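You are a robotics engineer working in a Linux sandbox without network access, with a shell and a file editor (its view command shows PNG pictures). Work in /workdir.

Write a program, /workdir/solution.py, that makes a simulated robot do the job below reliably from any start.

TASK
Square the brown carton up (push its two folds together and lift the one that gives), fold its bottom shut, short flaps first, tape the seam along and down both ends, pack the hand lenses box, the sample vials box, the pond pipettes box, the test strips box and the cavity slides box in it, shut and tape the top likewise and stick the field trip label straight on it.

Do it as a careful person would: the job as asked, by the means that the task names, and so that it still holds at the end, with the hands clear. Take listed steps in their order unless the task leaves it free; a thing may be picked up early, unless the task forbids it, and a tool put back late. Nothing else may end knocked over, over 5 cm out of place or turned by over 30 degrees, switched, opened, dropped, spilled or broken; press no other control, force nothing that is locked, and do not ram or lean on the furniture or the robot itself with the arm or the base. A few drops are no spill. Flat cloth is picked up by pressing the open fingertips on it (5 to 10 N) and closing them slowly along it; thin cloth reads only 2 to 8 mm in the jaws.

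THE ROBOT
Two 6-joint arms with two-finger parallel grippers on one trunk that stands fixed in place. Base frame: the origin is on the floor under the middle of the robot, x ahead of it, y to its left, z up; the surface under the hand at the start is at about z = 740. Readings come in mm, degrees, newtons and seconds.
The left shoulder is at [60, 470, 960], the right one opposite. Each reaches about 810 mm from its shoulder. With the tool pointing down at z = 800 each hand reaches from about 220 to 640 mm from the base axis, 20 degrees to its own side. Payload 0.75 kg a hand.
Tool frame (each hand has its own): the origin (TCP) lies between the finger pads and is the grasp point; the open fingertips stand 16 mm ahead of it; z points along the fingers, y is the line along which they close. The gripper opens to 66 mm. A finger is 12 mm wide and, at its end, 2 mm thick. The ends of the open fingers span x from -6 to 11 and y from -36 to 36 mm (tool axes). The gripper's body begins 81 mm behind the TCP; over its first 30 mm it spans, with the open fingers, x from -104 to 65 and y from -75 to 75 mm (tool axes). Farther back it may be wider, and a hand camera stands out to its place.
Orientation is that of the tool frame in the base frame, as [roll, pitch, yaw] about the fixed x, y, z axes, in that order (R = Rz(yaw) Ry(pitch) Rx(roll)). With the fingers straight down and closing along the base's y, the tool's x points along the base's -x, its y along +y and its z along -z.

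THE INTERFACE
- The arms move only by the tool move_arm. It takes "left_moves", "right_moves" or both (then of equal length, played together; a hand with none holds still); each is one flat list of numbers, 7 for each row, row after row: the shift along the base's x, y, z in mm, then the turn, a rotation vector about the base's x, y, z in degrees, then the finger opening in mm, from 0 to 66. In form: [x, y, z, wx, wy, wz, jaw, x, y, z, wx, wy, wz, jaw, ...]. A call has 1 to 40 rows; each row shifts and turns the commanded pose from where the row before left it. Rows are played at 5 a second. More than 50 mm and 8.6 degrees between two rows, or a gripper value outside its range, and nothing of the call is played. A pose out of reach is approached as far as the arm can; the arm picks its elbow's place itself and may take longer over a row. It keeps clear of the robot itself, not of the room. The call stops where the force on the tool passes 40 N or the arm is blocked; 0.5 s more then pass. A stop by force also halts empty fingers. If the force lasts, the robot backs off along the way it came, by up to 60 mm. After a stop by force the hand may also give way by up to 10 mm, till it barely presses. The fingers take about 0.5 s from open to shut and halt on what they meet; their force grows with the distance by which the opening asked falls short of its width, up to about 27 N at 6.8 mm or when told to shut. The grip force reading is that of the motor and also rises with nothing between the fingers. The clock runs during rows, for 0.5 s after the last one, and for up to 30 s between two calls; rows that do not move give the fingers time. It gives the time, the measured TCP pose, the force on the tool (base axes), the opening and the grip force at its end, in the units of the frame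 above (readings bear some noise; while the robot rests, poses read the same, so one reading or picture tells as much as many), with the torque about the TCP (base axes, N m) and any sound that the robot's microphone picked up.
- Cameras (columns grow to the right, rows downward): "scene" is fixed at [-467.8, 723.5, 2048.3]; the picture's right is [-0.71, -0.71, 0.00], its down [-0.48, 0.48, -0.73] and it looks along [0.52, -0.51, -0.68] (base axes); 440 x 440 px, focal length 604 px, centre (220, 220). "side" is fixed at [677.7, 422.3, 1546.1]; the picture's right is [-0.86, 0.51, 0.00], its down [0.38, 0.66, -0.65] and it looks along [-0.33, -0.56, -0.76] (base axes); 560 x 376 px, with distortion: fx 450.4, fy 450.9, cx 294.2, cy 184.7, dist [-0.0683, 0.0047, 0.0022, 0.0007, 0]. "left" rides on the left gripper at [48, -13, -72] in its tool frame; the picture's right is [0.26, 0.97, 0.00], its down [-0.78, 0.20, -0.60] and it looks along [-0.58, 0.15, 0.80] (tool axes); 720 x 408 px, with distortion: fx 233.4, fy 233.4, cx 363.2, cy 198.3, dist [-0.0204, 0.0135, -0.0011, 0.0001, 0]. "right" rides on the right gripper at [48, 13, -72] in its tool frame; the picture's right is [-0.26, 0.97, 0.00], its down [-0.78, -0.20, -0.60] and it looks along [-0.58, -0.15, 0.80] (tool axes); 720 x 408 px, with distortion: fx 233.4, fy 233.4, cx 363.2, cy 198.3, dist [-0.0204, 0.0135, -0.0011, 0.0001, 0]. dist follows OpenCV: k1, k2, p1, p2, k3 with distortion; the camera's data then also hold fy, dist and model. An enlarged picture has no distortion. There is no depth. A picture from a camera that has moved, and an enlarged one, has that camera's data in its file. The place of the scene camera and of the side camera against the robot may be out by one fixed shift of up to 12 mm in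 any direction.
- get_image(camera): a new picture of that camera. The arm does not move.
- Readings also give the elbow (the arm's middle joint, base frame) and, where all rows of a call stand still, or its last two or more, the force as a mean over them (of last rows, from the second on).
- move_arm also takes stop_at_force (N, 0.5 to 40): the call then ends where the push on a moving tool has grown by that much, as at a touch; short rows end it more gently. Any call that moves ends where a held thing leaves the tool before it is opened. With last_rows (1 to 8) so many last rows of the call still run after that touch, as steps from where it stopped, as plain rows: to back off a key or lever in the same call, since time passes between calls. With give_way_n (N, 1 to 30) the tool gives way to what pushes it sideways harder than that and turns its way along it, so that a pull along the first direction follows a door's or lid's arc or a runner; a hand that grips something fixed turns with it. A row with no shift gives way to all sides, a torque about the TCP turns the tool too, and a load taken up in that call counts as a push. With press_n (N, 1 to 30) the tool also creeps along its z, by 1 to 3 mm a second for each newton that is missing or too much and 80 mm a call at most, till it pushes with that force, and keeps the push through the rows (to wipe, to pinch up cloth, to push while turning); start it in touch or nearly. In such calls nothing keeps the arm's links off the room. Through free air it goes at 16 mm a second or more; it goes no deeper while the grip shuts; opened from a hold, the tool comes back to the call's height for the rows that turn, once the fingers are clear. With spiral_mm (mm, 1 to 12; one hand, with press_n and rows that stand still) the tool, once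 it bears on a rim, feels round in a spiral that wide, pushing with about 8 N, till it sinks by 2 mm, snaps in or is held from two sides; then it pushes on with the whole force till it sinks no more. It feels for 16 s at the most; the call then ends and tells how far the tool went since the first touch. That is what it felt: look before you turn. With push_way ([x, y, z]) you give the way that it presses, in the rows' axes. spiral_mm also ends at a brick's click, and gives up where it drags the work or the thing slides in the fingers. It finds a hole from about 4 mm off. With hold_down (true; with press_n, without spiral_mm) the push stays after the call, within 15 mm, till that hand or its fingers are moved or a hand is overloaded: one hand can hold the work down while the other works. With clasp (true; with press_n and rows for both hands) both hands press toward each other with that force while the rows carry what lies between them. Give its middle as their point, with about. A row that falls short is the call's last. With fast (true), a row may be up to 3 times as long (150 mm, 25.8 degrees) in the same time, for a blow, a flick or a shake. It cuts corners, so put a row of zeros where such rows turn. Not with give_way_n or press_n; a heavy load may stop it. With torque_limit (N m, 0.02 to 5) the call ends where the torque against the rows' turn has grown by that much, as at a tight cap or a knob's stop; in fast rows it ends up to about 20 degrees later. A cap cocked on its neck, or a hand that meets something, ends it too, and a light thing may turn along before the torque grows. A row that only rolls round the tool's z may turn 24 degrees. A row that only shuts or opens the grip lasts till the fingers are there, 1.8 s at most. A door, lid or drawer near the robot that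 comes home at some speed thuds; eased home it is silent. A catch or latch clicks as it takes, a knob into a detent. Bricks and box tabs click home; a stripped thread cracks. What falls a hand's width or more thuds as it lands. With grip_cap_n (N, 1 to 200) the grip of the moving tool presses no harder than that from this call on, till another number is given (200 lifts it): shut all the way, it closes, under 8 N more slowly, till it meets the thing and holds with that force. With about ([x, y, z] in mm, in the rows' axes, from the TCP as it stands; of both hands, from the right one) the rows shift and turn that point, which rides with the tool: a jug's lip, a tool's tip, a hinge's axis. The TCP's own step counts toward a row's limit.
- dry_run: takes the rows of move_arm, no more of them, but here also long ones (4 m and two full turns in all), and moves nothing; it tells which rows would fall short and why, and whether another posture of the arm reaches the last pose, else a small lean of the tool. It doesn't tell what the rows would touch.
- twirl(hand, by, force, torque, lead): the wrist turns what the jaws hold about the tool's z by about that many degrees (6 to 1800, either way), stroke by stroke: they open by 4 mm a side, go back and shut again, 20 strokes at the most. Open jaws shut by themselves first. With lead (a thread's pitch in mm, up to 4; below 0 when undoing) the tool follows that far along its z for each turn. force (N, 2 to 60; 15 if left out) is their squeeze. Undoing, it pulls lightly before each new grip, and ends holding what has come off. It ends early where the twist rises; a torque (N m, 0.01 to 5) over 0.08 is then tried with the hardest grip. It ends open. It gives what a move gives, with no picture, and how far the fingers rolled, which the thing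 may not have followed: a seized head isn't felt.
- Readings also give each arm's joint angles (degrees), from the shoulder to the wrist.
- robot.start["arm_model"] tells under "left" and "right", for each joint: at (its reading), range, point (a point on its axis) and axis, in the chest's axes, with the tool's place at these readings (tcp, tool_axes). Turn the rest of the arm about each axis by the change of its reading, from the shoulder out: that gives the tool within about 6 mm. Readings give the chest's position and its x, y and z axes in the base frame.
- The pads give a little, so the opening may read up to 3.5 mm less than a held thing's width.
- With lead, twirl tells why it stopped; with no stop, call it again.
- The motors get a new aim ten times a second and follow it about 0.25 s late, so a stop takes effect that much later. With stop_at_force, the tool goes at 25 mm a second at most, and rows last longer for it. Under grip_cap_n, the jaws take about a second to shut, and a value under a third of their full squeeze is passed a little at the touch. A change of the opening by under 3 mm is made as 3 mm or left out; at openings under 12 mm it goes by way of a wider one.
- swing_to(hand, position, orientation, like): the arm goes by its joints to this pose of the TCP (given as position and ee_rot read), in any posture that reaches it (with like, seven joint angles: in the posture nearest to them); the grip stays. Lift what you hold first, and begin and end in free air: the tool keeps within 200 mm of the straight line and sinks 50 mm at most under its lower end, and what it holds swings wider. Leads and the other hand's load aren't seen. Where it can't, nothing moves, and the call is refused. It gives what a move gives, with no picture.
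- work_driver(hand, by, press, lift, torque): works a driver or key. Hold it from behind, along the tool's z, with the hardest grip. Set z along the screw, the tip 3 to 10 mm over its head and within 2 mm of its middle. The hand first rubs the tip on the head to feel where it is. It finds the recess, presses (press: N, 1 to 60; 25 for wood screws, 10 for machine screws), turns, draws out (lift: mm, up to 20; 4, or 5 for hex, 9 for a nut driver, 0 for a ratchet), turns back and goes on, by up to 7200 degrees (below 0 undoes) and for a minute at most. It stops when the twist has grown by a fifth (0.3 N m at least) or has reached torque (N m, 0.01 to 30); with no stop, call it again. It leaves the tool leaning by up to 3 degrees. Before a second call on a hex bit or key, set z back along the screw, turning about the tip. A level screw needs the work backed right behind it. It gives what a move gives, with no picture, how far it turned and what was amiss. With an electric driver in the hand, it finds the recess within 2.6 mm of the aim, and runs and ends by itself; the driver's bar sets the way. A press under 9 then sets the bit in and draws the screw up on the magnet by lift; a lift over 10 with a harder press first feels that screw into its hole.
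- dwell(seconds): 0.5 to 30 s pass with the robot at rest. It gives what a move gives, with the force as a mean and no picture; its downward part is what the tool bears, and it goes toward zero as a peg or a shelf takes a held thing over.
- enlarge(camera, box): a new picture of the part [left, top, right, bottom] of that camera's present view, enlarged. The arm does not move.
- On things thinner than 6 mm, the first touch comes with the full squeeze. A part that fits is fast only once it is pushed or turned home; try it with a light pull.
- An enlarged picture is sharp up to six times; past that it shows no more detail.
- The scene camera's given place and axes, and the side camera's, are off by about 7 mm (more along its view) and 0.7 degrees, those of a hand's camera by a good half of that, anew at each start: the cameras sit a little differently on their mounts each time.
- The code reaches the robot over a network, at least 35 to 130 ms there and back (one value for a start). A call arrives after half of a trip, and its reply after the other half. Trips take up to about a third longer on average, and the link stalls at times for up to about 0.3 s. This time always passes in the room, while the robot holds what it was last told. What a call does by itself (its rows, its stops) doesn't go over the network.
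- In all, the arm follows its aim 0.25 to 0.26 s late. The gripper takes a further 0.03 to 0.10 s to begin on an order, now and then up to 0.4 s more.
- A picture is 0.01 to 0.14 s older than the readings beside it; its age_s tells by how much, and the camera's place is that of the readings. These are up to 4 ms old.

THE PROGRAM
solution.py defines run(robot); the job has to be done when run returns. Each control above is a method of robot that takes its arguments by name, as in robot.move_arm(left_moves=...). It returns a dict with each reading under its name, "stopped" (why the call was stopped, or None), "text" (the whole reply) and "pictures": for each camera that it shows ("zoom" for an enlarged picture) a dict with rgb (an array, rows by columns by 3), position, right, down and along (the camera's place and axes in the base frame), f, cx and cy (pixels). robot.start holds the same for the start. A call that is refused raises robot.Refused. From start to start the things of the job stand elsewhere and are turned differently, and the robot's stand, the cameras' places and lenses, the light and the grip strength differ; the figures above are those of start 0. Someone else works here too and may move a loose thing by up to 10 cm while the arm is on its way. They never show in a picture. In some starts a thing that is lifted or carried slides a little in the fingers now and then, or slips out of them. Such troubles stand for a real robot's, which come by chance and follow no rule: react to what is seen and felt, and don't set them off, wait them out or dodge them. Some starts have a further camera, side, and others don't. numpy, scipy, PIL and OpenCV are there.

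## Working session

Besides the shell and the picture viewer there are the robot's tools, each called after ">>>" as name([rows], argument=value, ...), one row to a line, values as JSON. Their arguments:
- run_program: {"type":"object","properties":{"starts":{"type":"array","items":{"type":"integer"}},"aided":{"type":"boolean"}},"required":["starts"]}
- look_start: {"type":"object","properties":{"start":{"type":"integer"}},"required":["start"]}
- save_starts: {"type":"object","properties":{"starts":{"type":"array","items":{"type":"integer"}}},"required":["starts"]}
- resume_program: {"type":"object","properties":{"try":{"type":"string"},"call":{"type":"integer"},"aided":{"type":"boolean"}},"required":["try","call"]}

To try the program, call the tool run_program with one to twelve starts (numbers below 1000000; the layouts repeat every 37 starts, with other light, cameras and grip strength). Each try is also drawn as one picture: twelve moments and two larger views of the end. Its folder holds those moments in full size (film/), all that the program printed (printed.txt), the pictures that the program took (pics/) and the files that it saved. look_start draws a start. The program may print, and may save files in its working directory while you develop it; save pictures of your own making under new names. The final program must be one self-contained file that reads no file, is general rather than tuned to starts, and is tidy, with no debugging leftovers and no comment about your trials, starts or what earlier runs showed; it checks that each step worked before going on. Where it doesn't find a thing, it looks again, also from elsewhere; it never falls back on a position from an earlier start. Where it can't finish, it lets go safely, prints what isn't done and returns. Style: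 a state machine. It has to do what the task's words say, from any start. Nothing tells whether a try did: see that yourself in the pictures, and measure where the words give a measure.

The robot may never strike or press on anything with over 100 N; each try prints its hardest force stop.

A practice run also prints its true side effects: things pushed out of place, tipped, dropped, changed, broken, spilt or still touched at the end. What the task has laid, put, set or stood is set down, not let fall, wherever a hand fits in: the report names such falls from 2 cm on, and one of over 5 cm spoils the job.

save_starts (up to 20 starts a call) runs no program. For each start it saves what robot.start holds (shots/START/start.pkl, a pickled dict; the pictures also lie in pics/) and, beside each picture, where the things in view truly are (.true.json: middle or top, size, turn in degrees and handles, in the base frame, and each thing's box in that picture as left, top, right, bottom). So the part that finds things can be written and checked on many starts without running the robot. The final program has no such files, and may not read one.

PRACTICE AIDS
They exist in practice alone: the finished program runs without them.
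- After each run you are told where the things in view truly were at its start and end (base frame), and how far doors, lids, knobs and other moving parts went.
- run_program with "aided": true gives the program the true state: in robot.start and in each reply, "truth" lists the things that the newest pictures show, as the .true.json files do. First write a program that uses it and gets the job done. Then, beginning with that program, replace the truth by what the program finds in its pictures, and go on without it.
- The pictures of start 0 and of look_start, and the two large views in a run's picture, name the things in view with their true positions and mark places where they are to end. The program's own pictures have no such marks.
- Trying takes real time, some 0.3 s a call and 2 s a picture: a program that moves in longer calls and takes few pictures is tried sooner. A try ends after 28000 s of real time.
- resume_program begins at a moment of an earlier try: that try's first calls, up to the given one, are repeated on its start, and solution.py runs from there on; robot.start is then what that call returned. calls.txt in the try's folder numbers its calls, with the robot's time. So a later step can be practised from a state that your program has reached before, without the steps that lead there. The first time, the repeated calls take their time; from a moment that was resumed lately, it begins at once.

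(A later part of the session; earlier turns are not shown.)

```bash
cd /workdir && wc -l src/*.py && cat tools/mk.sh && cat tools/ed.py && sed -n 1,300p src/job.py
```

```text
   134 src/dev.py
   178 src/eyes.py
     7 src/head.py
   874 src/job.py
   188 src/kin.py
     5 src/main.py
   104 src/model.py
   208 src/moves.py
   191 src/rig.py
   119 src/room.py
   174 src/shapes.py
   198 src/sight.py
   132 src/view.py
   136 src/worker.py
  2648 total
#!/bin/bash
# build dev solution.py: mk.sh 'python args for start()'  or  mk.sh exp/X.py
cd /workdir/src; cat head.py kin.py rig.py view.py room.py model.py moves.py sight.py shapes.py eyes.py worker.py job.py dev.py > ../solution.py; cd ..
if [ -f "$1" ]; then cat "$1" >> solution.py; else printf 'def run(robot):\n    play(*start(robot,%s))\n' "$1" >> solution.py; fi
python3 -c "import ast;ast.parse(open('solution.py').read())"; python3 -m pyflakes solution.py 2>/dev/null | grep undefined
def _p(p): return '/workdir/src/'+p+('' if p.endswith('.py') else '.py')
def sub(p,old,new,n=1):
    p=_p(p); s=open(p).read(); assert s.count(old)>=1,(p,old); s=s.replace(old,new) if n==0 else s.replace(old,new,n); open(p,'w').write(s)
def between(p,a,b,new):
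    p=_p(p); s=open(p).read(); i=s.index(a); j=s.index(b,i) if b else len(s); open(p,'w').write(s[:i]+new+s[j:])


STEPS = ("square the carton up", "fold the bottom shut", "tape the bottom", *(f"pack the {name} box" for name in BOXES),
         "fold the top shut", "tape the top", "stick the label on straight")
MOST_TRIES = 6


class Job(Worker):
    """The states of the job; each returns the name of the next one."""

    def __init__(self, rig, eyes):
        super().__init__(rig, eyes)
        self.done, self.tries = set(), collections.Counter()
        self.stances, self.carried, self.packed = ["lying"], {}, {}
        self.hang, self.trim, self.firmer, self.aside = None, np.zeros(3), 0, 0
        self.label_plan, self.stuck = None, None

    def run(self, state="survey"):
        while state:
            mark(self, state)  # dev
            try:
                state = getattr(self, state)()
            except Trouble as trouble:
                print(f"{state}: {trouble}")
                failed(self, state, trouble)  # dev
                self.tries[state, len(self.done)] += 1
                tired = self.tries[state, len(self.done)] >= MOST_TRIES
                state = None if state == "give_up" else "give_up" if tired else "take_stock"
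        undone = [step for step in STEPS if step not in self.done]
        print("Not done: " + ", ".join(undone) if undone else "The job is done.")

    # After a step that has not worked

    def let_go(self):
        """Puts back what the hands hold and takes them away from the work."""
        for hand in HANDS[::-1]:
            if hand in self.carried:
                self.return_box(hand)
            elif hand == "right" and self.hang is not None:
                self.return_gun()
            elif not (self.label_plan and self.label_plan[0] == hand):
                self.draw_back(hand)
            self.busy.discard(hand)
        self.rig.adrift.update(HANDS)
        self.park(*HANDS)

    def give_up(self):
        self.let_go()

    def take_stock(self):
        """Looks how things stand and picks the state to go on with."""
        self.let_go()
        if self.edge is None:
            return "survey"
        guesses = [self.carton.but(stance=stance) for stance in self.stances]
        guesses += [guess.opened(angle) for guess in guesses if guess.stance == "lying" for angle in (2.0, 35.0, 82.0)]
        self.find_carton(*guesses, size=560, opening=25.0, flaps=25.0)
        middle = self.carton.pose[:3, 3]
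        for hand in HANDS:
            any(self.look_out(hand, T) for T in lookouts(hand, middle))
        self.eyes.glance(middle, 560)
        self.carton = self.eyes.carton(self.carton, opening=25.0, flaps=25.0) or self.carton
        self.park(*HANDS)
        self.stances, flaps, end = [self.carton.stance], self.carton.upper, self.carton.end
        for name in list(self.boxes):
            self.find_box(name)
        if self.carton.stance == "lying":
            return "clear_site"
        if self.misplaced():
            return "bring_back"
        if f"tape the {end}" in self.done:
            if end == "bottom":
                return "turn_upright"
            return "lay_label" if self.label_plan else "fetch_label" if self.stuck is None else "check_label"
        if end == "top" and self.boxes:
            return "splay_flaps"
        if f"fold the {end} shut" in self.done or min(flaps["near"], flaps["far"]) > 35:
            return "hold_flaps"
        if flaps["near"] > 25:
            return "fold_near_flap"
        return "brace_carton" if end == "bottom" else "fold_short_flaps"

    def misplaced(self):
        """Whether the carton stands too far from its site; after several failed steps, less will do."""
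        carton, stage = self.carton, len(self.done)
        distance, turn = gap(carton.pose, carton.but(**self.site(carton.stance)).pose)
        slack = 1.0 if sum(count for (_, at), count in self.tries.items() if at == stage) < 3 else 0.45
        shutting = f"tape the {carton.end}" not in self.done and not (carton.end == "top" and self.boxes)
        beyond = shutting and best_posture("left", [holding_down(carton.rim, 12, 0, -12 * Z)])[1] < 1
        return self.tries["bring_back", stage] < 3 and (distance > 35 * slack or turn > 12 * slack or beyond)

    def bring_back(self):
        self.tries["bring_back", len(self.done)] += 1
        self.clear(self.work_zone())
        grip, dip = ((20, 0, 13), 12) if self.carton.end == "top" else ((0, 0, 0), -12)
        self.carry_carton(self.carton.but(**self.site(self.carton.stance)), grip, (dip, dip), 0)
        return "take_stock"

    # The flat carton

    def survey(self):
        rig, eyes = self.rig, self.eyes
        eyes.seen = []
        for postures in zip(*SURVEY.values()):
            rig.sweep({hand: [vec(*joints)] for hand, joints in zip(SURVEY, postures)}, hold=1)
            eyes.seen += [eyes.look(hand) for hand in HANDS]
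        eyes.calibrate_hands()
        self.park(*HANDS)
        middle, flat = vec(400, -150, TABLE), Carton("lying", 0, 0, -90, 2.0)
        self.carton = self.find("carton", lambda: eyes.carton(flat, anywhere=True), middle, 600, fresh=False)
        for name in BOXES:
            self.find_box(name, fresh=False)
        self.gun, self.label = self.find_level("gun", None, fresh=False), self.find_level("label", None, fresh=False)
        mat = self.find("mat", lambda: eyes.mat(self.carton), middle, 600, fresh=False)
        self.edge = mat[0, 3] - 178
        card = panel_blocks(self.carton)
        parts = [("card", card, []), ("mat", moved(MAT_TOP, mat), card), ("white", moved(LABEL_WHITE, self.label), []),
                 ("red", moved(GUN_HANDLE + GUN_HUB, self.gun), moved(GUN_ROLL, self.gun))]
        parts += [(name, *(moved(blocks, T) for blocks in box_looks(name))) for name, T in self.boxes.items()]
        boxes = np.mean([T[:3, 3] for T in self.boxes.values()], axis=0)
        eyes.calibrate_fixed(parts, [self.carton.pose[:3, 3], self.gun[:3, 3], boxes])
        return "clear_site"

    def site(self, stance):
        """Where both arms can work on the carton, between the table's edge and the label's feeder."""
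        x = max(322.0, self.edge + 90)
        feeder = apply(self.label, [(-62, -27, 0), (62, -27, 0)])[:, 0].min()
        if stance == "lying":
            return dict(stance=stance, yaw=-90.0, x=min(x + 25, feeder - 130), y=-195.0)
        if stance == "bottom up":
            return dict(stance=stance, yaw=-90.0, x=x, y=-157 - 0.2 * (x - 322))
        x = max(x, np.clip(feeder - 155, 310 if "tape the top" in self.done else 350, 370))
        return dict(stance=stance, yaw=-91.5, x=x, y=-155 - 0.25 * max(self.edge - 228, 0) if self.boxes else -146.0)

    def clear_site(self):
        """Moves the boxes that lie in the way, and those that the standing carton would put out of reach."""
        self.clear(self.work_zone(150))
        for name in self.nearest_first():
            if self.remoteness(name) > 610:
                self.shift_box(name, self.free_places(name))
        self.park("left")
        return "stand_bottom_up" if self.carton.opening > 65 else "drag_carton"

    def drag_carton(self):
        """Slides the flat carton to where both hands can get at its folds."""
        rig, goal = self.rig, self.carton.but(opening=2.0, **self.site("lying"))
        for _ in range(4):
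            F, G = self.carton.foot, goal.foot
            distance, turn = gap(F, G)
            if distance < 18 and turn < 5 and self.carton.opening < 15:
                return "open_carton"
            swings = max(0, int(np.ceil((5 * turn - distance) / 100)))
            way = [on_flat_carton(shifted(blend(F, G, t), 25 * Y * np.sin(2 * np.pi * swings * t)), force=6)
                   for t in np.linspace(0, 1, 4 * max(swings, 1) + 1)]
            self.begin("right", [on_flat_carton(F, 70 + self.carton.slant[2])] + way, OPEN)
            self.confirm_carton()
            rig.move(right=on_flat_carton(F, 12), step=15)
            rig.move(right=way[0], step=2.5, hold=1)
            rig.move(right=way[1:], step=10, turn=3, hold=1)
            rig.move(right=[on_flat_carton(G), on_flat_carton(G, 90)])
            creased = self.carton.opening > 5
            self.find_carton(goal.opened(2.0 + 6 * creased), opening=15.0 * creased)
        raise Trouble("the flat carton does not follow the hand")

    def open_carton(self):
        """Pushes the two folds together, lifts the one that gives and bends it past square."""
        rig, F = self.rig, self.carton.foot
        left_end, right_end = -LONG / 2, LONG / 2 + SHORT
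        ajar = (self.carton.opening - 2.5) * (self.carton.opening > 5)
        tips = {"left": FINGERTIP, "right": FINGERTIP - Y * OPEN / 2}

        def tip(hand):
            return apply(rig.arms[hand].pose, tips[hand])

        def span():
            return np.linalg.norm(tip("left") - tip("right"))

        self.begin("left", [chisel("left", F, left_end - 14, z) for z in (45, 0)], SHUT)
        self.begin("right", [chisel("right", F, right_end + 14, 45)] + [raised_fold(F, a) for a in (0, 45, 90, 135)], OPEN)
        self.confirm_carton()
        F = self.carton.foot
        rig.move(left=chisel("left", F, left_end - 14, 8), right=chisel("right", F, right_end + 14, 8), step=15)
        rig.move(left=chisel("left", F, left_end - 14, 0, -6 * Z), right=chisel("right", F, right_end + 14, 0, -6 * Z),
                 step=4, hold=1)
        heights = ((1.5, 4.5), (1.0, 4.5), (1.5, 4.0), (1.0, 5.0))[self.tries["open_carton", 0] % 4]
        FL, FR = (shifted(F, Z * (tip(hand)[2] - MAT + height)) for hand, height in zip(HANDS, heights))
        rig.move(left=[chisel("left", FL, left_end - 12, 3), chisel("left", FL, left_end - 6, 0)],
                 right=[raised_fold(FR, ajar + 1, off=12), raised_fold(FR, ajar, off=6)], step=4, hold=1)
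        rig.settle(*HANDS, within=0.6)
        rig.move(left=chisel("left", FL, left_end + 1, 0, X * 6), right=raised_fold(FR, ajar, 6, off=-1), step=3, hold=1)
        flat = span()
        rig.move(right=raised_fold(FR, ajar + 8, 8, off=-1), step=5)
        caught = span() > LONG + SHORT - 12
        log("   span", flat, span(), end="")  # dev
        if caught:
            rig.move(left=chisel("left", FL, left_end, 0, X * 20), right=raised_fold(FR, ajar + 12, 20), step=4, hold=1)
            rig.move(right=[raised_fold(FR, a, 20) for a in (20 + ajar / 2, 28)], step=8, hold=1)
        log("", flat - span(), FL[2, 3] - MAT, FR[2, 3] - MAT)  # dev
        if not (caught and 5 < flat - span() < 24):
            rig.move(left=chisel("left", FL, left_end - 10, 3), right=raised_fold(FR, 15, off=10), step=6)
            raise Trouble("the fold did not give")
        rig.move(left=[chisel("left", FL, left_end, 0, X * 12)] * 4,
                 right=[raised_fold(FR, a, 14) for a in (40, 55, 70, 84)], step=12)
        rig.move(right=raised_fold(FR, 86, 18, 5), step=6)
        self.carton = self.carton.but(opening=85.0, x=F[0, 3], y=F[1, 3])
        rig.move(left=[chisel("left", FL, left_end - 20, 5), chisel("left", FL, left_end - 120, 130)])
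        rig.move(right=[raised_fold(FR, a, push, 6) for a, push in ((95, 18), (105, 16), (120, 12), (134, 10))], step=12)
        rig.move(right=[raised_fold(FR, a, off=off) for a, off in ((125, 0), (110, 0), (95, 0), (85, 8), (75, 70))], step=16)
        self.find_carton(self.carton, self.carton.opened(35.0), self.carton.opened(5.0), opening=15.0)
        if self.carton.opening < 65:
            raise Trouble("the carton has sprung back")
        return "stand_bottom_up"

    def carry_carton(self, end, grip, dips, turn):
        """Clasps the carton by its end walls, turns it about its length and sets it down as `end`."""
        rig, B = self.rig, end.pose

        def stops():
            A, back = self.carton.pose, B @ pose(rot(X, -turn))
            way = [(A, dips[0]), (shifted(A, 12 * Z), dips[0])]
            for t in np.linspace(0, 1, 2 + abs(turn) // 22):
                C = blend(A, back, t) @ pose(rot(X, turn * t))
                lowest = apply(C @ inverse(A), self.carton.corners())[:, 2].min()
                way.append((shifted(C, Z * (MAT + (48 if turn else 14) - lowest)), dips[0] + (dips[1] - dips[0]) * t))
            return way + [(shifted(B, 14 * Z), dips[1])]

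        def both(*way, **how):
            return {hand: [clasp(hand, C, grip, dip, **how) for C, dip in way] for hand in HANDS}

        for hand in HANDS:
            near = clasp(hand, shifted(self.carton.pose, 25 * Z), grip, dips[0], off=50)
            self.begin(hand, [near] + both(*stops())[hand], OPEN - 10 - abs(grip[1]) * 0.4)
        self.confirm_carton()
        way, self.stances = stops(), [end.stance, self.carton.stance]
        rig.move(**both(way[0], off=12), hold=1)
        rig.move(**both(way[0], force=12), step=4, hold=1)
        rig.move(**both(*way[1:], force=12), step=16)
        rig.move(**both((shifted(B, Z), dips[1]), force=12), step=4, hold=1)
        rig.move(**both((shifted(B, Z), dips[1]), off=10), step=5)
        rig.move(**both((shifted(B, 25 * Z), dips[1]), off=55))
        self.find_carton(end)
        self.stances = [end.stance]

    def stand_bottom_up(self):
        self.carry_carton(self.carton.but(opening=90.0, **self.site("bottom up")), (0, 40, 0), (0, -12), -90)
        self.done.add("square the carton up")
        return "brace_carton"

    def brace_carton(self):
        """Creases one short flap inward, where it keeps the walls square."""
        rig, B, start = self.rig, self.carton.rim, self.carton.upper["left"]
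        if start > 15:
            return "fold_short_flaps"
        self.begin("right", [on_flap_top(B, start, 120)] + [on_flap_top(B, a) for a in (start, 55)], OPEN)
        B = self.confirm_carton()
        rig.move(right=on_flap_top(B, start), step=16, hold=1)
        if rig.grip("right", SHUT, grip_cap_n=FULL_GRIP_N) < 1:
            raise Trouble("the short flap is not in the jaws")
        goal = self.carton.but(**self.site("bottom up"))
        G = goal.rim @ pose(None, -X * LONG / 2) @ pose(rot(Z, -6)) @ pose(None, X * LONG / 2)
        rig.move(right=[on_flap_top(blend(B, G, a / 55), a) for a in (10, 20, 30, 40, 48, 55, 55)], step=12, hold=1)
        rig.move(right=[on_flap_top(G, a) for a in (45, 35, 26)], step=12, hold=1)
        rig.grip("right", 24)
        rig.move(right=on_flap_top(G, 26, 120))
        self.find_carton(goal.folded(left=26))
        return "fold_short_flaps"

    def turn_upright(self):
        self.park(*HANDS)
        self.clear(self.work_zone())
        self.carry_carton(self.carton.but(**self.site("upright")), (14, 0, 13), (-12, 12), 180)
        return "splay_flaps"

    def splay_flaps(self):
        """Bends the top flaps outward, two at a time, so that the hand fits between them."""
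        rig = self.rig
        for sides, farthest in ((("left", "right"), (56, 70)), (("near", "far"), (80, 92))):
            if max(self.carton.upper[side] for side in sides) < -18:
                continue

            def both(angles, lift=0.0, force=0.0):
                return {hand: [in_flap(self.carton.rim, side, min(a, most), force * (a > 0), lift) for a in angles]
                        for hand, side, most in zip(HANDS, sides, farthest)}

            arc = np.linspace(-28, max(farthest), 11)
            for hand in HANDS:
                self.begin(hand, both([-28], 60)[hand] + both(arc)[hand], SHUT)
            self.confirm_carton()
            rig.move(**both(arc, force=3), step=12, hold=2)
            rig.move(**both([60, 45, 30]), step=15)
            rig.move(**both([20], 70))
            self.find_carton(self.carton.folded(**{side: -0.6 * (most - 12) for side, most in zip(sides, farthest)}), flaps=15.0)
        if max(self.carton.upper.values()) > -12:
            raise Trouble("a top flap still stands in the way")
        return "pack_boxes"

    # The boxes

    def work_zone(self, beyond=80):
        x = self.site("bottom up")["x"]
```

```bash
cd /workdir && sed -n 300,600p src/job.py
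```

```text
        x = self.site("bottom up")["x"]
        return block(HERE, (x - 90, -420, TABLE - 20), (x + beyond, 135, TABLE + 60))

    def has_room(self, hand, name, tool, room):
        """Whether the open hand gets down to this pose, between the things round a box."""
        others, fingers = self.things(name)[1:], hand_skin(OPEN)
        return (best_posture(hand, [shifted(tool, 60 * Z), tool])[1] > 3 and apply(tool, fingers)[:, 2].min() > TABLE + 2
                and all(clearance(apply(shifted(tool, z * Z), fingers), others) > room for z in (0, 20, 40, 60)))

    def plan_carry(self, hand, name, T, places, packing=False):
        """A grip that serves on the box at T and at one of the places, or None."""
        for grab, held in box_grips(BOXES[name], packing):
            if self.has_room(hand, name, T @ grab, 3):
                for place in places:
                    if (place @ held)[0, 0] < 0 if packing else self.has_room(hand, name, place @ held, 6):
                        return grab, held, place
        return None

    def holds_box(self, hand, name):
        return abs(self.rig.arms[hand].width - BOXES[name][1] + 1) < 5

    def check_held(self, hand):
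        name = self.carried[hand][0]
        if not self.holds_box(hand, name):
            raise Trouble(f"the {name} box has left the jaws")

    def take_box(self, hand, name, grab, held):
        rig, size, before = self.rig, BOXES[name], self.boxes[name]
        self.begin(hand, [shifted(before @ grab, 60 * Z), before @ grab], OPEN)
        self.busy.add(hand)
        self.find_box(name)
        distance, turn = gap(before, self.boxes[name])
        if distance > 14 or turn > 10:
            raise Trouble(f"the {name} box is not where it was")
        pick = self.boxes[name] @ grab
        rig.move(**{hand: shifted(pick, 22 * Z)}, step=20)
        rig.settle(hand, tries=1, within=2.0)
        peek_box(self, hand, name, pick)  # dev
        rig.move(**{hand: pick}, step=10, hold=1)
        rig.settle(hand, tries=1, within=4.0)
        log("   pick", name, rig.arms[hand].pose[:3, 3] - pick[:3, 3])  # dev
        peek_box(self, hand, name, pick)  # dev
        if rig.arms[hand].pose[2, 3] > pick[2, 3] + 9:
            raise Trouble(f"the fingers have landed on the {name} box")
        rig.grip(hand, SHUT, rows=6, grip_cap_n=BOX_GRIP_N)
        if not self.holds_box(hand, name):
            raise Trouble(f"the {name} box is not in the jaws")
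        self.carried[hand], self.load[hand] = (name, held), apply(inverse(held), skin(-size / 2, size / 2))
        rig.move(**{hand: [shifted(pick, 12 * Z), shifted(pick, 60 * Z)]}, step=15, hold=1)
        self.check_held(hand)

    def set_box(self, hand, place, over=60.0):
        """Sets the carried box down at a place, coming from so high over it."""
        rig, (name, held) = self.rig, self.carried[hand]
        self.begin(hand, [shifted(place @ held, over * Z), place @ held], without=[name])
        self.check_held(hand)
        seen = self.eyes.box_in_hand(hand, name, held)
        if seen is not None and gap(seen, held)[0] > 4:
            held = seen
            self.carried[hand] = name, held
        put = place @ held
        rig.move(**{hand: [shifted(put, over * Z), shifted(put, 40 * Z)]}, step=20, hold=1)
        rig.settle(hand, tries=1, within=1.5)
        rig.move(**{hand: put}, step=8, hold=1)
        if rig.arms[hand].pose[2, 3] > put[2, 3] + 3:
            rig.settle(hand, tries=1)
        log("   put", name, rig.arms[hand].pose[:3, 3] - put[:3, 3])  # dev
        if rig.arms[hand].pose[2, 3] > put[2, 3] + 9:
            raise Trouble(f"something is in the way of the {name} box")
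        rig.grip(hand, min(BOXES[name][1] + 8, OPEN), grip_cap_n=FULL_GRIP_N)
        self.boxes[name] = place
        del self.carried[hand], self.load[hand]
        rig.move(**{hand: [shifted(put, 25 * Z), shifted(put, over * Z)]}, step=20)
        self.busy.discard(hand)

    def return_box(self, hand):
        """Puts the carried box down, if it is still in the jaws: where it was taken, or else at a free place."""
        arm, (name, held) = self.rig.arms[hand], self.carried[hand]
        free = (T for T in self.free_places(name, hand) if self.has_room(hand, name, T @ held, 6))
        for place in itertools.chain([self.boxes[name]], itertools.islice(free, 0, 9, 3)):
            with contextlib.suppress(Trouble):
                self.rig.move(**{hand: shifted(arm.goal, Z * np.clip(TABLE + 170 - arm.goal[2, 3], 10, 130))}, step=15)
            with contextlib.suppress(Trouble):
                self.set_box(hand, place)
            if hand not in self.carried or not self.holds_box(hand, name):
                self.carried.pop(hand, None)
                self.load.pop(hand, None)
                return
        raise Trouble(f"the {name} box cannot be set down")

    def remoteness(self, name):
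        return np.linalg.norm(self.boxes[name][:2, 3] - SHOULDER["left"][:2])

    def nearest_first(self):
        return sorted(self.boxes, key=self.remoteness)

    def free_places(self, name, hand="left"):
        """Places for a box on the left, within reach of this hand and clear of the other things."""
        size, others = BOXES[name], self.things(name)[1:]
        rows = range(190, 431, 40) if hand == "left" else range(110, 0, -30)
        spots = [vec(x, y, TABLE + size[2] / 2) for y in rows for x in np.arange(self.edge + 65, 521, 40)]
        places = [pose(rot(Z, bearing("left", at) + turn), at) for turn in (0, 60, 120) for at in spots]
        top = skin(-size / 2 + size[2] * Z, size / 2)
        return [T @ pose(rot(Z, turn)) for T in places if clearance(apply(T, top), others) > 35 for turn in (0, 180)]

    def pull_box(self, name):
        """Draws a box that no grip reaches toward the left arm, with the fingertips on its top."""
        T, size, others = self.boxes[name], BOXES[name], self.things(name)[1:]
        sides = apply(T, skin(-size / 2, size / 2, 15.0))
        for way, shift in box_pulls(T, size):
            lane = np.vstack([sides + share * shift for share in np.linspace(0.15, 1, 6)])
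            if (clearance(lane, others) > 6 and lane[:, 0].min() > self.edge + 10 and best_posture("left", way)[1] > 0
                    and min(clearance(apply(P, hand_skin(SHUT)), others) for P in way) > 2):
                self.park("right")
                self.begin("left", way, SHUT)
                self.rig.move(left=way[1:3], step=6, hold=1)
                self.rig.move(left=way[3:], step=8)
                self.boxes[name] = shifted(T, 0.8 * shift)
                self.find_box(name)
                return True
        return False

    def shift_box(self, name, places):
        """Carries a box to one of the places, if need be by way of another one or after drawing it nearer."""
        ways = [(hand, places) for hand in HANDS] + [(hand, self.free_places(name, hand)) for hand in HANDS]
        for _ in range(4):
            plans = ((way, self.plan_carry(way[0], name, self.boxes[name], way[1])) for way in ways)
            (hand, goals), plan = next((found for found in plans if found[1]), (ways[0], None))
            if plan:
                grab, held, place = plan
                self.park(OTHER[hand])
                self.take_box(hand, name, grab, held)
                self.set_box(hand, place)
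                self.find_box(name)
                if goals is places:
                    return
            elif not self.pull_box(name):
                break
        raise Trouble(f"no hand gets at the {name} box")

    def clear(self, zone, but=None):
        """Moves the boxes that lie in a zone to free places."""
        for name in self.nearest_first():
            if name != but and clearance(apply(self.boxes[name], skin(-BOXES[name] / 2, BOXES[name] / 2)), [zone]) < 0:
                self.shift_box(name, self.free_places(name))

    def pack_boxes(self):
        """Packs one box; the left hand first brings it to where the right one can take it upright."""
        name = next((name for name in BOXES if name in self.boxes), None)
        if name is None:
            self.park(*HANDS)
            return "fold_short_flaps"

        def plan(T):
            places = [packed(self.carton.rim, name) @ pose(rot(Z, turn)) for turn in (0, 180)]
            return self.plan_carry("right", name, T, places, packing=True)

        if not plan(self.boxes[name]):
            relay = vec(max(self.edge + 42, 270), 70, TABLE + BOXES[name][2] / 2)
            self.clear(block(pose(None, relay), (-58, -70, -30), (58, 70, 30)), but=name)
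            spots = [pose(rot(Z, yaw), relay + (x, y, 0)) for x, y in ((0, 0), (0, -8), (0, 10), (-10, 0)) for yaw in (85, 110, 60)]
            self.shift_box(name, [T @ pose(rot(Z, turn)) for T in spots if plan(T) for turn in (0, 180)])
        if not plan(self.boxes[name]):
            raise Trouble(f"the right hand cannot take the {name} box")
        grab, held, place = plan(self.boxes[name])
        self.park("left")
        self.take_box("right", name, grab, held)
        place = inverse(self.carton.rim) @ place
        self.set_box("right", self.confirm_carton() @ place, 125.0)
        self.measure_carton()
        if not self.eyes.box_shows(name, self.boxes[name]):
            raise Trouble(f"the {name} box does not show in the carton")
        self.packed[name] = self.boxes.pop(name)
        self.done.add(f"pack the {name} box")
        peek(self)  # dev
        return "pack_boxes"

    # Shutting the upper end

    def fold_short_flaps(self):
        """Folds both short flaps in, and leaves the right fingers standing between their edges to hold them."""
        if self.misplaced():
            return "bring_back"
        rig, flaps = self.rig, self.carton.upper
        left, right = flaps["left"], flaps["right"]
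        w, shares = np.interp(flaps["far"], [-45, 0], [33, 19]), np.linspace(0, 1, 10)

        def arcs(B):
            return ([on_left_flap(B, a, force=np.interp(a - left, [0, 20], [0, 5])) for a in left + shares * (93 - left)],
                    [on_right_flap(B, a, w, force=np.interp(a - right, [0, 20], [0, 4.5])) for a in right + shares * (93 - right)])

        B = self.carton.rim
        lefts, rights = arcs(B)
        self.begin("left", [on_left_flap(B, left, 45)] + lefts, 30.0)
        self.begin("right", [shifted(on_right_flap(B, right, w, 14), 50 * Z)] + rights + [wedge(B, OPEN / 2, -36, w=w)], OPEN)
        B = self.confirm_carton()
        lefts, rights = arcs(B)
        rig.move(left=on_left_flap(B, left, 6), right=on_right_flap(B, right, w, 6), step=15, hold=1)
        rig.settle(*HANDS)
        rig.move(left=lefts, right=rights, step=9, hold=1)
        B = self.measure_carton(self.carton.folded(left=100, right=100))
        rig.move(right=[wedge(B, u, z, -5 * Z, w) for u, z in ((42, -16), (31, -24), (31, -35))], step=5, hold=1)
        depth = apply(inverse(B) @ rig.right.pose, FINGERTIP)[2]
        log("   tip", apply(inverse(B) @ rig.right.pose, FINGERTIP))  # dev
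        if depth > -22:
            raise Trouble("the short flaps do not go down")
        B = self.measure_carton()
        rig.move(right=wedge(B, OPEN / 2, -31, -4 * Z, w), step=4, hold=1)
        self.exits["right"] = [(54, [wedge(B, OPEN / 2, z, w=w) for z in (-20, 100)])]
        rig.move(left=[on_left_flap(B, 85, 10), shifted(on_left_flap(B, 60, 50), 40 * Z)], step=15)
        self.measure_carton()
        self.busy.add("right")
        return "fold_near_flap"

    def pinch_long_flap(self, hand, angle):
        B = self.carton.rim
        self.begin(hand, [on_long_flap(hand, B, angle, 150, 65)] + [on_long_flap(hand, B, a) for a in (angle, 30, 78)], 44.0)
        self.rig.move(**{hand: [on_long_flap(hand, B, angle, 125), on_long_flap(hand, B, angle)]}, step=20, hold=1)
        self.rig.settle(hand, tries=1, within=1.5)
        width = self.rig.grip(hand, SHUT, grip_cap_n=FULL_GRIP_N)
        log("   pinch", hand, width)  # dev
        if width < 1:
            raise Trouble("the long flap is not in the jaws")
        self.exits[hand] = [(SHUT, [on_long_flap(hand, B, a) for a in (68, 58, 48)]),
                            (24, [on_long_flap(hand, B, 48, 130), shifted(on_long_flap(hand, B, 48, 150), 40 * Z)])]

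    def fold_near_flap(self):
        """Folds the near long flap over the short ones: by its edge where the hand has room, else by a push."""
        rig, B, near = self.rig, self.carton.rim, self.carton.upper["near"]
        w, wedged = np.interp(self.carton.upper["far"], [-45, 0], [36, 24]), "right" in self.busy
        if clearance(apply(on_long_flap("left", B, near), hand_skin(44)), FIXTURES) > 1:
            self.pinch_long_flap("left", near)
            arc = [on_long_flap("left", B, a) for a in np.linspace(near, 78, 8)[1:]]
        else:
            arc = [on_near_flap(B, a, force=np.interp(a - near, [0, 20], [0, 4.5])) for a in np.linspace(near, 90, 11)]
            self.begin("left", [shifted(on_near_flap(B, near, 22), 60 * Z)] + arc, SHUT)
            rig.move(left=on_near_flap(B, near, 14), step=20)
        if wedged:
            rig.move(right=wedge(B, OPEN / 2, -29, -4 * Z, w, 12), step=4, turn=2)
        rig.move(left=arc, step=8, hold=1)
        self.carton = self.carton.folded(near=78, left=88, right=88)
        peek(self)  # dev
        if wedged:
            rig.move(right=wedge(B, OPEN / 2, -20, w=w), jaw={"right": 54}, step=3)
            self.exits["right"] = [(54, wedge(B, OPEN / 2, 100, w=w))]
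            self.leave("right")
        self.busy.clear()
        self.measure_carton(flaps=25.0)
        if self.carton.upper["near"] < 50:
            raise Trouble("the near flap does not lie over the short ones")
        return "fold_far_flap"

    def fold_far_flap(self):
        rig, B, far = self.rig, self.carton.rim, self.carton.upper["far"]
        self.pinch_long_flap("right", far)
        rig.move(right=[on_long_flap("right", B, a) for a in np.linspace(far, 78, 11)[1:]], step=10, hold=1)
        if "left" in self.exits:
            self.leave("left")
        else:
            rig.move(left=shifted(rig.left.pose, 70 * Z), step=15)
        self.carton = self.carton.folded(near=45, far=45)
        self.begin("left", [holding_down(B, 12, z) for z in (65, 0)], SHUT)
        rig.move(left=holding_down(B, 12, 12, -4 * Z), step=10)
        del self.exits["right"]
        rig.grip("right", 10)
        rig.move(right=on_long_flap("right", B, 78, 150), step=10)
        rig.move(left=holding_down(B, 12, 0, -12 * Z), right=shifted(on_long_flap("right", B, 78, 170), 90 * Z), step=20, hold=1)
        return "check_flaps"

    def hold_flaps(self):
        """Presses both long flaps down where they have sprung up."""
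        B = self.carton.rim
        self.begin("left", [holding_down(B, 24, z) for z in (60, 25)], SHUT)
        B = self.confirm_carton(flaps=0.0)
        self.rig.move(left=[holding_down(B, 24, 25), holding_down(B, 12, 10), holding_down(B, 12, 0, -12 * Z)], step=10, hold=1)
        return "check_flaps"

    def check_flaps(self):
        self.busy.add("left")
        B = self.measure_carton(self.carton.with_flaps((90, 90, 90, 90)), flaps=25.0)
        proud = self.rig.left.pose[2, 3] - holding_down(B, 12)[2, 3]
        log("   proud", proud)  # dev
        if proud > 8 or self.carton.upper["far"] < 65:
            self.done.discard(f"fold the {self.carton.end} shut")
            raise Trouble("the flaps do not lie flat")
        self.carton = self.carton.with_flaps((90, 90, 90, 90))
        self.done.add(f"fold the {self.carton.end} shut")
        return "fetch_gun"

    # The tape

    @property
    def hold(self):
        """The gun's pose in the right tool frame, but for its play between the pads."""
        return gun_in_hand(*(self.hang * (1, 0, 1, 1, 1)))

    def watch_gun(self, unsure=False):
        if abs(self.rig.right.width - 22) > 4:
            raise Trouble("the gun has left the jaws")
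        hang = self.eyes.gun_in_hand(self.hang, unsure)
        if hang is not None:
```

```bash
cd /workdir && sed -n 600,874p src/job.py
```

```text
        if hang is not None:
            self.hang, self.load["right"] = hang, apply(gun_in_hand(*hang), GUN_SKIN)
        elif unsure:
            raise Trouble("the gun does not show in the jaws")

    def lift_gun(self, rearward):
        """Lifts the gun about its nose with a light grip, so that it swings in the jaws till it hangs well for taping."""
        rig = self.rig

        def way(G):
            G, back = G @ pose(None, -rearward * X), max(G[0, 3] - 370, 60)
            return [*(lifting_gun(G, 0, lift=z) for z in (110, 40, 2)), *(lifting_gun(G, a, a / 3) for a in range(10, 61, 10)),
                    lifting_gun(G, 60, 20, 32), *(lifting_gun(G, 60, lean, 110, back) for lean in (24, 32, 40, 48))]

        self.begin("right", way(self.gun), 45.0)
        self.gun = self.find_level("gun", self.gun)
        poses = way(self.gun)
        self.begin("right", poses, 45.0)
        rig.move(right=poses[1:3], step=20, hold=1)
        rig.settle("right", tries=1, within=2.0)
        if abs(rig.grip("right", SHUT, rows=6, grip_cap_n=GUN_SWING_N) - 22) > 3:
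            raise Trouble("the gun's handle is not in the jaws")
        self.hang = vec(14, 0, 0, 0, 0)
        rig.move(right=poses[3:9], step=20, turn=3)
        rig.move(right=poses[9], step=5)
        rig.move(right=poses[10], step=12, turn=2)
        for T in poses[11:]:
            rig.move(right=T, turn=1.5, hold=3)
            self.watch_gun(unsure=True)
            if self.hang[0] > 17:
                break
        rig.grip("right", SHUT, rows=6, grip_cap_n=FULL_GRIP_N)
        self.watch_gun()

    def fetch_gun(self):
        for rearward in (4, 8, 6):
            self.lift_gun(rearward)
            if 12 < self.hang[0] < 33:
                return "tape_left_wall"
            self.return_gun()
        raise Trouble("the gun does not hang well in the jaws")

    def gun_at(self, u, z, rake, push=0.0, way=0.0):
        """The gun with its roller at (u, z), and its push: toward the right, turned down by `way` degrees."""
        B = self.carton.rim
        return shifted(gun_on_seam(B, u, z, rake), self.aside * B[:3, 1]), B[:3, :3] @ rot(Y, way) @ X * (push + self.firmer * (push > 0))

    def roll(self, *stops, step=8, braced=False):
        """Takes the roller through such stops, and trims the commands that follow by what it misses of the last."""
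        rig, B = self.rig, self.carton.rim
        guns = [self.gun_at(*stop) for stop in stops]
        against = [bracing(B, force=np.linalg.norm(force)) for _, force in guns] if braced else None
        rig.move(left=against, right=[carrying_gun(shifted(G, self.trim), self.hold, force) for G, force in guns],
                 step=step, turn=4, hold=1)
        (G, force), roller = guns[-1], apply(self.hold, GUN_ROLLER)
        miss = apply(holding_gun(G, self.hold, force), roller) - apply(rig.right.pose, roller)
        log("   miss", B[:3, :3].T @ miss, B[:3, :3].T @ self.trim, self.firmer, end=" ")  # dev
        trace_gun(self, stops[-1], B)  # dev
        miss -= force * (miss @ force) / max(force @ force, 1e-6)
        if np.linalg.norm(miss) > 22:
            raise Trouble("something holds the tape gun up")
        self.trim = np.clip(self.trim + 0.7 * miss, -14, 14)

    def lay_tape(self, *stops, **how):
        """Rolls to each stop, and presses harder at the last one till the tape is heard to take."""
        self.rig.sounds.clear()
        DEV["heard"] = 0  # dev
        for stop in stops:
            self.roll(stop, **how)
        while "rip" not in self.rig.sounds and self.firmer < 3:
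            self.firmer += 1
            self.roll(stops[-1], **how)
        return "rip" in self.rig.sounds

    def hover(self, *stops, **how):
        """Takes the roller through free air, and trims its place at the last stop."""
        self.firmer = min(self.tries["check_tape", len(self.done)], 2)
        self.roll(*stops, **how)
        self.roll(stops[-1])

    def tape_left_wall(self):
        """Sets the roller on the left wall, rolls it up and sets it on the seam."""
        rig, end, top = self.rig, ROLLER_END, ROLLER_TOP
        self.trim = 25 * self.carton.rim[:3, 1]
        over = [self.gun_at(*stop) for stop in ((190, 55, 62), (0, 70, 55), (-90, 60, 55))]
        rig.move(right=[carrying_gun(shifted(G, self.trim), self.hold, force) for G, force in over], step=24, turn=4)
        self.trim = np.zeros(3)
        self.roll((-end - 25, 25, 64), (-end - 22, -20, 78), step=24)
        self.watch_gun(unsure=True)
        B = self.confirm_carton(flaps=0.0)
        self.hover((-end - 10, -46, 83), step=10)
        if self.carton.end == "bottom":
            rig.move(left=holding_down(B, 12, 0, vec(-2, 0, -19)))
        self.lay_tape((-end, -46, 83, 6), step=3)
        self.roll((-end, -46, 83, 6))
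        self.lay_tape((-end, -26, 81, 6), (-end, -6, 78, 6), step=4)
        self.roll((-end - 3, 0, 78), (-end - 2, top + 6, 77), (-106, top + 9, 76), step=6)
        for self.aside in dict.fromkeys((self.aside, 7, -7, 0)):
            self.hover((-91, top + 8, 75), step=6)
            if self.lay_tape((-90, top, 75, 9, 90), step=4):
                break
        else:
            raise Trouble("the tape does not take on the seam")
        self.watch_gun()
        u, w, z = apply(inverse(self.measure_carton(flaps=0.0)) @ rig.right.pose @ gun_in_hand(*self.hang), GUN_ROLLER)
        log("   roller", u, w, z)  # dev
        if u < -106 or abs(w) > 16 or z > top + 10:
            raise Trouble("the roller does not stand on the seam")
        return "tape_seam"

    def tape_seam(self):
        """Rolls the tape along the seam, while the left hand holds the carton beside it."""
        rig, B = self.rig, self.carton.rim
        rig.move(left=[holding_down(B, 12, 0, -3 * Z), holding_down(B, 12, 20), beside_seam(B, 25), beside_seam(B, 0, 11)],
                 step=12, hold=1)
        for u, rake, push in ((-65, 67, 10), (-40, 58, 10), (-10, 48, 9.5), (20, 39, 9), (48, 29, 9), (74, 18, 8)):
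            self.lay_tape((u, ROLLER_TOP, rake, push, 90))
        rig.move(left=[beside_seam(B, 0, 3), beside_seam(B, 45)])
        return "tape_right_wall"

    def tape_right_wall(self):
        """Rolls the tape to the seam's end and down the right wall, and cuts it there; the left hand backs the carton."""
        rig, end, top = self.rig, ROLLER_END, ROLLER_TOP
        self.begin("left", [bracing(self.carton.rim, off, z) for off, z in ((25, 60), (0, 0))], SHUT)
        self.watch_gun()
        B = self.confirm_carton(flaps=0.0)
        rig.move(left=[bracing(B, 20), bracing(B, 3)], step=15)
        self.lay_tape((97, top, 13, 8, 90), step=5)
        self.hover((100, top + 3, 12), (end + 2, top + 2, 12), (end + 9, top - 4, 12), step=6)
        self.roll((end + 8, -15, 13), step=6)
        self.lay_tape((end, -29, 16, 7, 180), step=3, braced=True)
        self.lay_tape((end, -51, 24, 7, 180), step=4, braced=True)
        for stop in ((end, -52, 40, 6, 180), (end, -54, 54, 4.5, 180), (end + 2, -54, 62, 4, 180)):
            self.roll(stop, braced=True)
        rig.move(left=bracing(B, 8), right=carrying_gun(gun_on_seam(B, end + 12, -52, 60), self.hold, 0 * Z), step=5)
        rig.move(left=[bracing(B, 20), bracing(B, 30, 60)], step=15, turn=4,
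                 right=[carrying_gun(gun_on_seam(B, *stop), self.hold, 0 * Z) for stop in ((end + 30, -50, 60), (end + 60, 20, 70))])
        self.busy.clear()
        return "put_gun_back"

    def return_gun(self):
        """Takes the gun away from the carton and lays it where it was, if it is still in the jaws."""
        rig, G = self.rig, self.gun
        lean = max(self.hang[0] + 20, 20)
        first = 90 + self.hang[0] - lean

        def lowering(angle, lift=0.0):
            T = lifting_gun(G, angle, lean * angle / first, lift)
            return shifted(T, -self.hang[3] * rot(G[:3, 1], angle) @ G[:3, 0])

        if clearance(apply(rig.right.goal @ self.hold, GUN_SKIN), self.things("gun")) < 25:
            with contextlib.suppress(Trouble):
                rig.move(right=shifted(rig.right.goal, 70 * Z), step=12)
        if abs(rig.right.width - 22) < 4:
            self.begin("right", [lowering(first, 70), lowering(first), lowering(0)], without=["gun"])
            rig.move(right=lowering(first, 14), step=16)
            rig.move(right=[lowering(a, 4) for a in np.linspace(first, 0, 8)], step=14, hold=1)
            rig.settle("right", tries=1, within=3.0)
            rig.grip("right", 45)
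            rig.move(right=lowering(0, 110))
        self.hang = None
        self.load.pop("right", None)

    def put_gun_back(self):
        self.return_gun()
        self.gun = self.find_level("gun", self.gun)
        return "check_tape"

    def check_tape(self):
        """Looks at both end walls and at the seam between them."""
        self.park("left")
        self.eyes.seen = []
        for hand in HANDS:
            self.begin(hand, [facing_end_wall(hand, self.carton.rim)], OPEN)
            self.eyes.glance(self.carton.rim[:3, 3], 360, keep=True)
        self.carton = self.eyes.carton(self.carton, flaps=0.0, doubt=5.0) or self.carton
        bare = self.eyes.bare_places(self.carton)
        if bare:
            raise Trouble("there is no tape on " + ", ".join(bare))
        self.done.add(f"tape the {self.carton.end}")
        return "turn_upright" if self.carton.end == "bottom" else "fetch_label"

    # The label

    def plan_label(self):
        """A hand, a grip and a side of the seam that serve at the feeder and on the carton."""
        B, fingers = self.carton.rim, hand_skin(LABEL_JAW)
        at_feeder, at_carton = self.things("label"), self.things()
        for grip in label_grips():
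            taking = [round_label(self.label, grip, 45), round_label(self.label, grip), holding_label(self.label, grip, 85, 45)]
            if min(clearance(apply(T, fingers), at_feeder) for T in taking) < 3:
                continue
            for hand, w in itertools.product(HANDS[::-1], (34, -34)):
                L = label_place(B, hand, w)
                laying = [holding_label(L, grip, 100), holding_label(L, grip), holding_label(L, grip, 40, 50)]
                pressing = [on_label(OTHER[hand], L, y, z) for y, z in ((90, 60), (-6, 0))]
                if (min(best_posture(*way)[1] for way in ((hand, taking), (hand, laying), (OTHER[hand], pressing))) > 3
                        and clearance(apply(laying[1], HAND_SKIN), at_carton) > 5):
                    return hand, grip, w
        raise Trouble("no hand can take the label")

    def fetch_label(self):
        """Pinches the end of the label that stands out from the feeder, and peels the label off."""
        rig = self.rig
        self.park(*HANDS)
        self.label = before = self.find_level("label", self.label)
        hand, grip, w = self.plan_label()
        log("   label plan", hand, w, grip[0], grip[1][:3, 2] * 10)  # dev
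        self.begin(hand, [round_label(before, grip, back) for back in (45, 0)], LABEL_JAW)
        self.busy.add(hand)
        self.label = L = self.find_level("label", before)
        if gap(before, L)[0] > 14:
            raise Trouble("the label is not where it was")
        rig.move(**{hand: [round_label(L, grip, back) for back in (20, 0)]}, step=8, hold=1)
        rig.settle(hand)
        rig.move(**{hand: holding_label(L, grip, 2)}, jaw={hand: 14}, step=4, hold=1)
        rig.grip(hand, SHUT, grip_cap_n=FULL_GRIP_N)
        peek_label(self, hand)  # dev
        rig.move(**{hand: [holding_label(L, grip, *at) for at in ((15, 2), (45, 20), (85, 45))]}, step=8)
        self.eyes.glance(L[:3, 3], 300)
        if self.eyes.label_at(L) is not None:
            raise Trouble("the label is still on the feeder")
        self.label_plan, self.load[hand] = (hand, grip, w), apply(inverse(grip[1]), skin(-LABEL_HALF - 12 * Z, LABEL_HALF))
        return "lay_label"

    def lay_label(self):
        """Lays the label on the carton, far end first."""
        rig, (hand, grip, w) = self.rig, self.label_plan
        L, other = label_place(self.carton.rim, hand, w), OTHER[hand]
        self.busy.add(hand)
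        self.begin(hand, [holding_label(L, grip, height) for height in (100, 0)])
        self.begin(other, [on_label(other, L, y, z) for y, z in ((90, 60), (-6, 0))], SHUT)
        L = label_place(self.confirm_carton(flaps=0.0), hand, w)
        pinch = self.find("label", lambda: self.eyes.label_in_hand(hand, grip[1]), rig.arms[hand].pose[:3, 3], 260)
        grip = grip[0], pinch
        self.begin(other, [on_label(other, L, y, z) for y, z in ((90, 60), (-6, 0))], SHUT)
        rig.move(**{hand: holding_label(L, grip, 75)}, step=10, hold=1)
        rig.settle(hand)
        rig.move(**{hand: [holding_label(L, grip, height) for height in (60, 45, 30, 15, 3)]}, step=4, hold=1)
        self.label_plan = hand, grip, w
        peek_label(self, hand)  # dev
        return "press_label"

    def dab(self, hand, L, places):
        for y in places:
            self.rig.move(**{hand: [self.rig.arms[hand].goal if y == places[0] else on_label(hand, L, y + 8, 10),
                                    on_label(hand, L, y, 10)]}, step=12)
            self.rig.move(**{hand: on_label(hand, L, y, force=8)}, step=5, hold=2)

    def press_label(self):
        """The other hand presses the label on and holds it while the fingers come free; they then press their end on."""
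        rig, (hand, grip, w) = self.rig, self.label_plan
        L, other = label_place(self.carton.rim, hand, w), OTHER[hand]
        self.label_plan, self.stuck = None, inverse(self.carton.rim) @ L
        del self.load[hand]
        self.dab(other, L, (42, 26, 10, -5))
        rig.grip(hand, 12)
        rig.move(**{hand: [holding_label(L, grip, 1, back) for back in (8, 36)]}, step=3, hold=1)
        rig.move(**{hand: holding_label(L, grip, 40, 50)}, step=8)
        peek_label(self, hand)  # dev
        rig.move(**{other: [on_label(other, L, -5, 10), on_label(other, L, 60, 60)]}, step=12)
        self.busy.clear()
        self.park(other)
        self.begin(hand, [on_label(hand, L, -10, z) for z in (50, 0)], SHUT)
        self.dab(hand, L, (-10, -26, -42))
        rig.move(**{hand: [on_label(hand, L, -42, z) for z in (10, 60)]}, step=12)
        return "check_label"

    def check_label(self):
        self.park(*HANDS)
        B = self.measure_carton(flaps=0.0)
        L = self.find("label", lambda: self.eyes.label_at(B @ self.stuck), B[:3, 3], 300)
        log("   label on carton", apply(inverse(B), L[:3, 3]), wrap(yaw_of(L) - yaw_of(B), 90))  # dev
        if abs(wrap(yaw_of(L) - yaw_of(B), 90)) < 5:
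            self.done.add("stick the label on straight")
```

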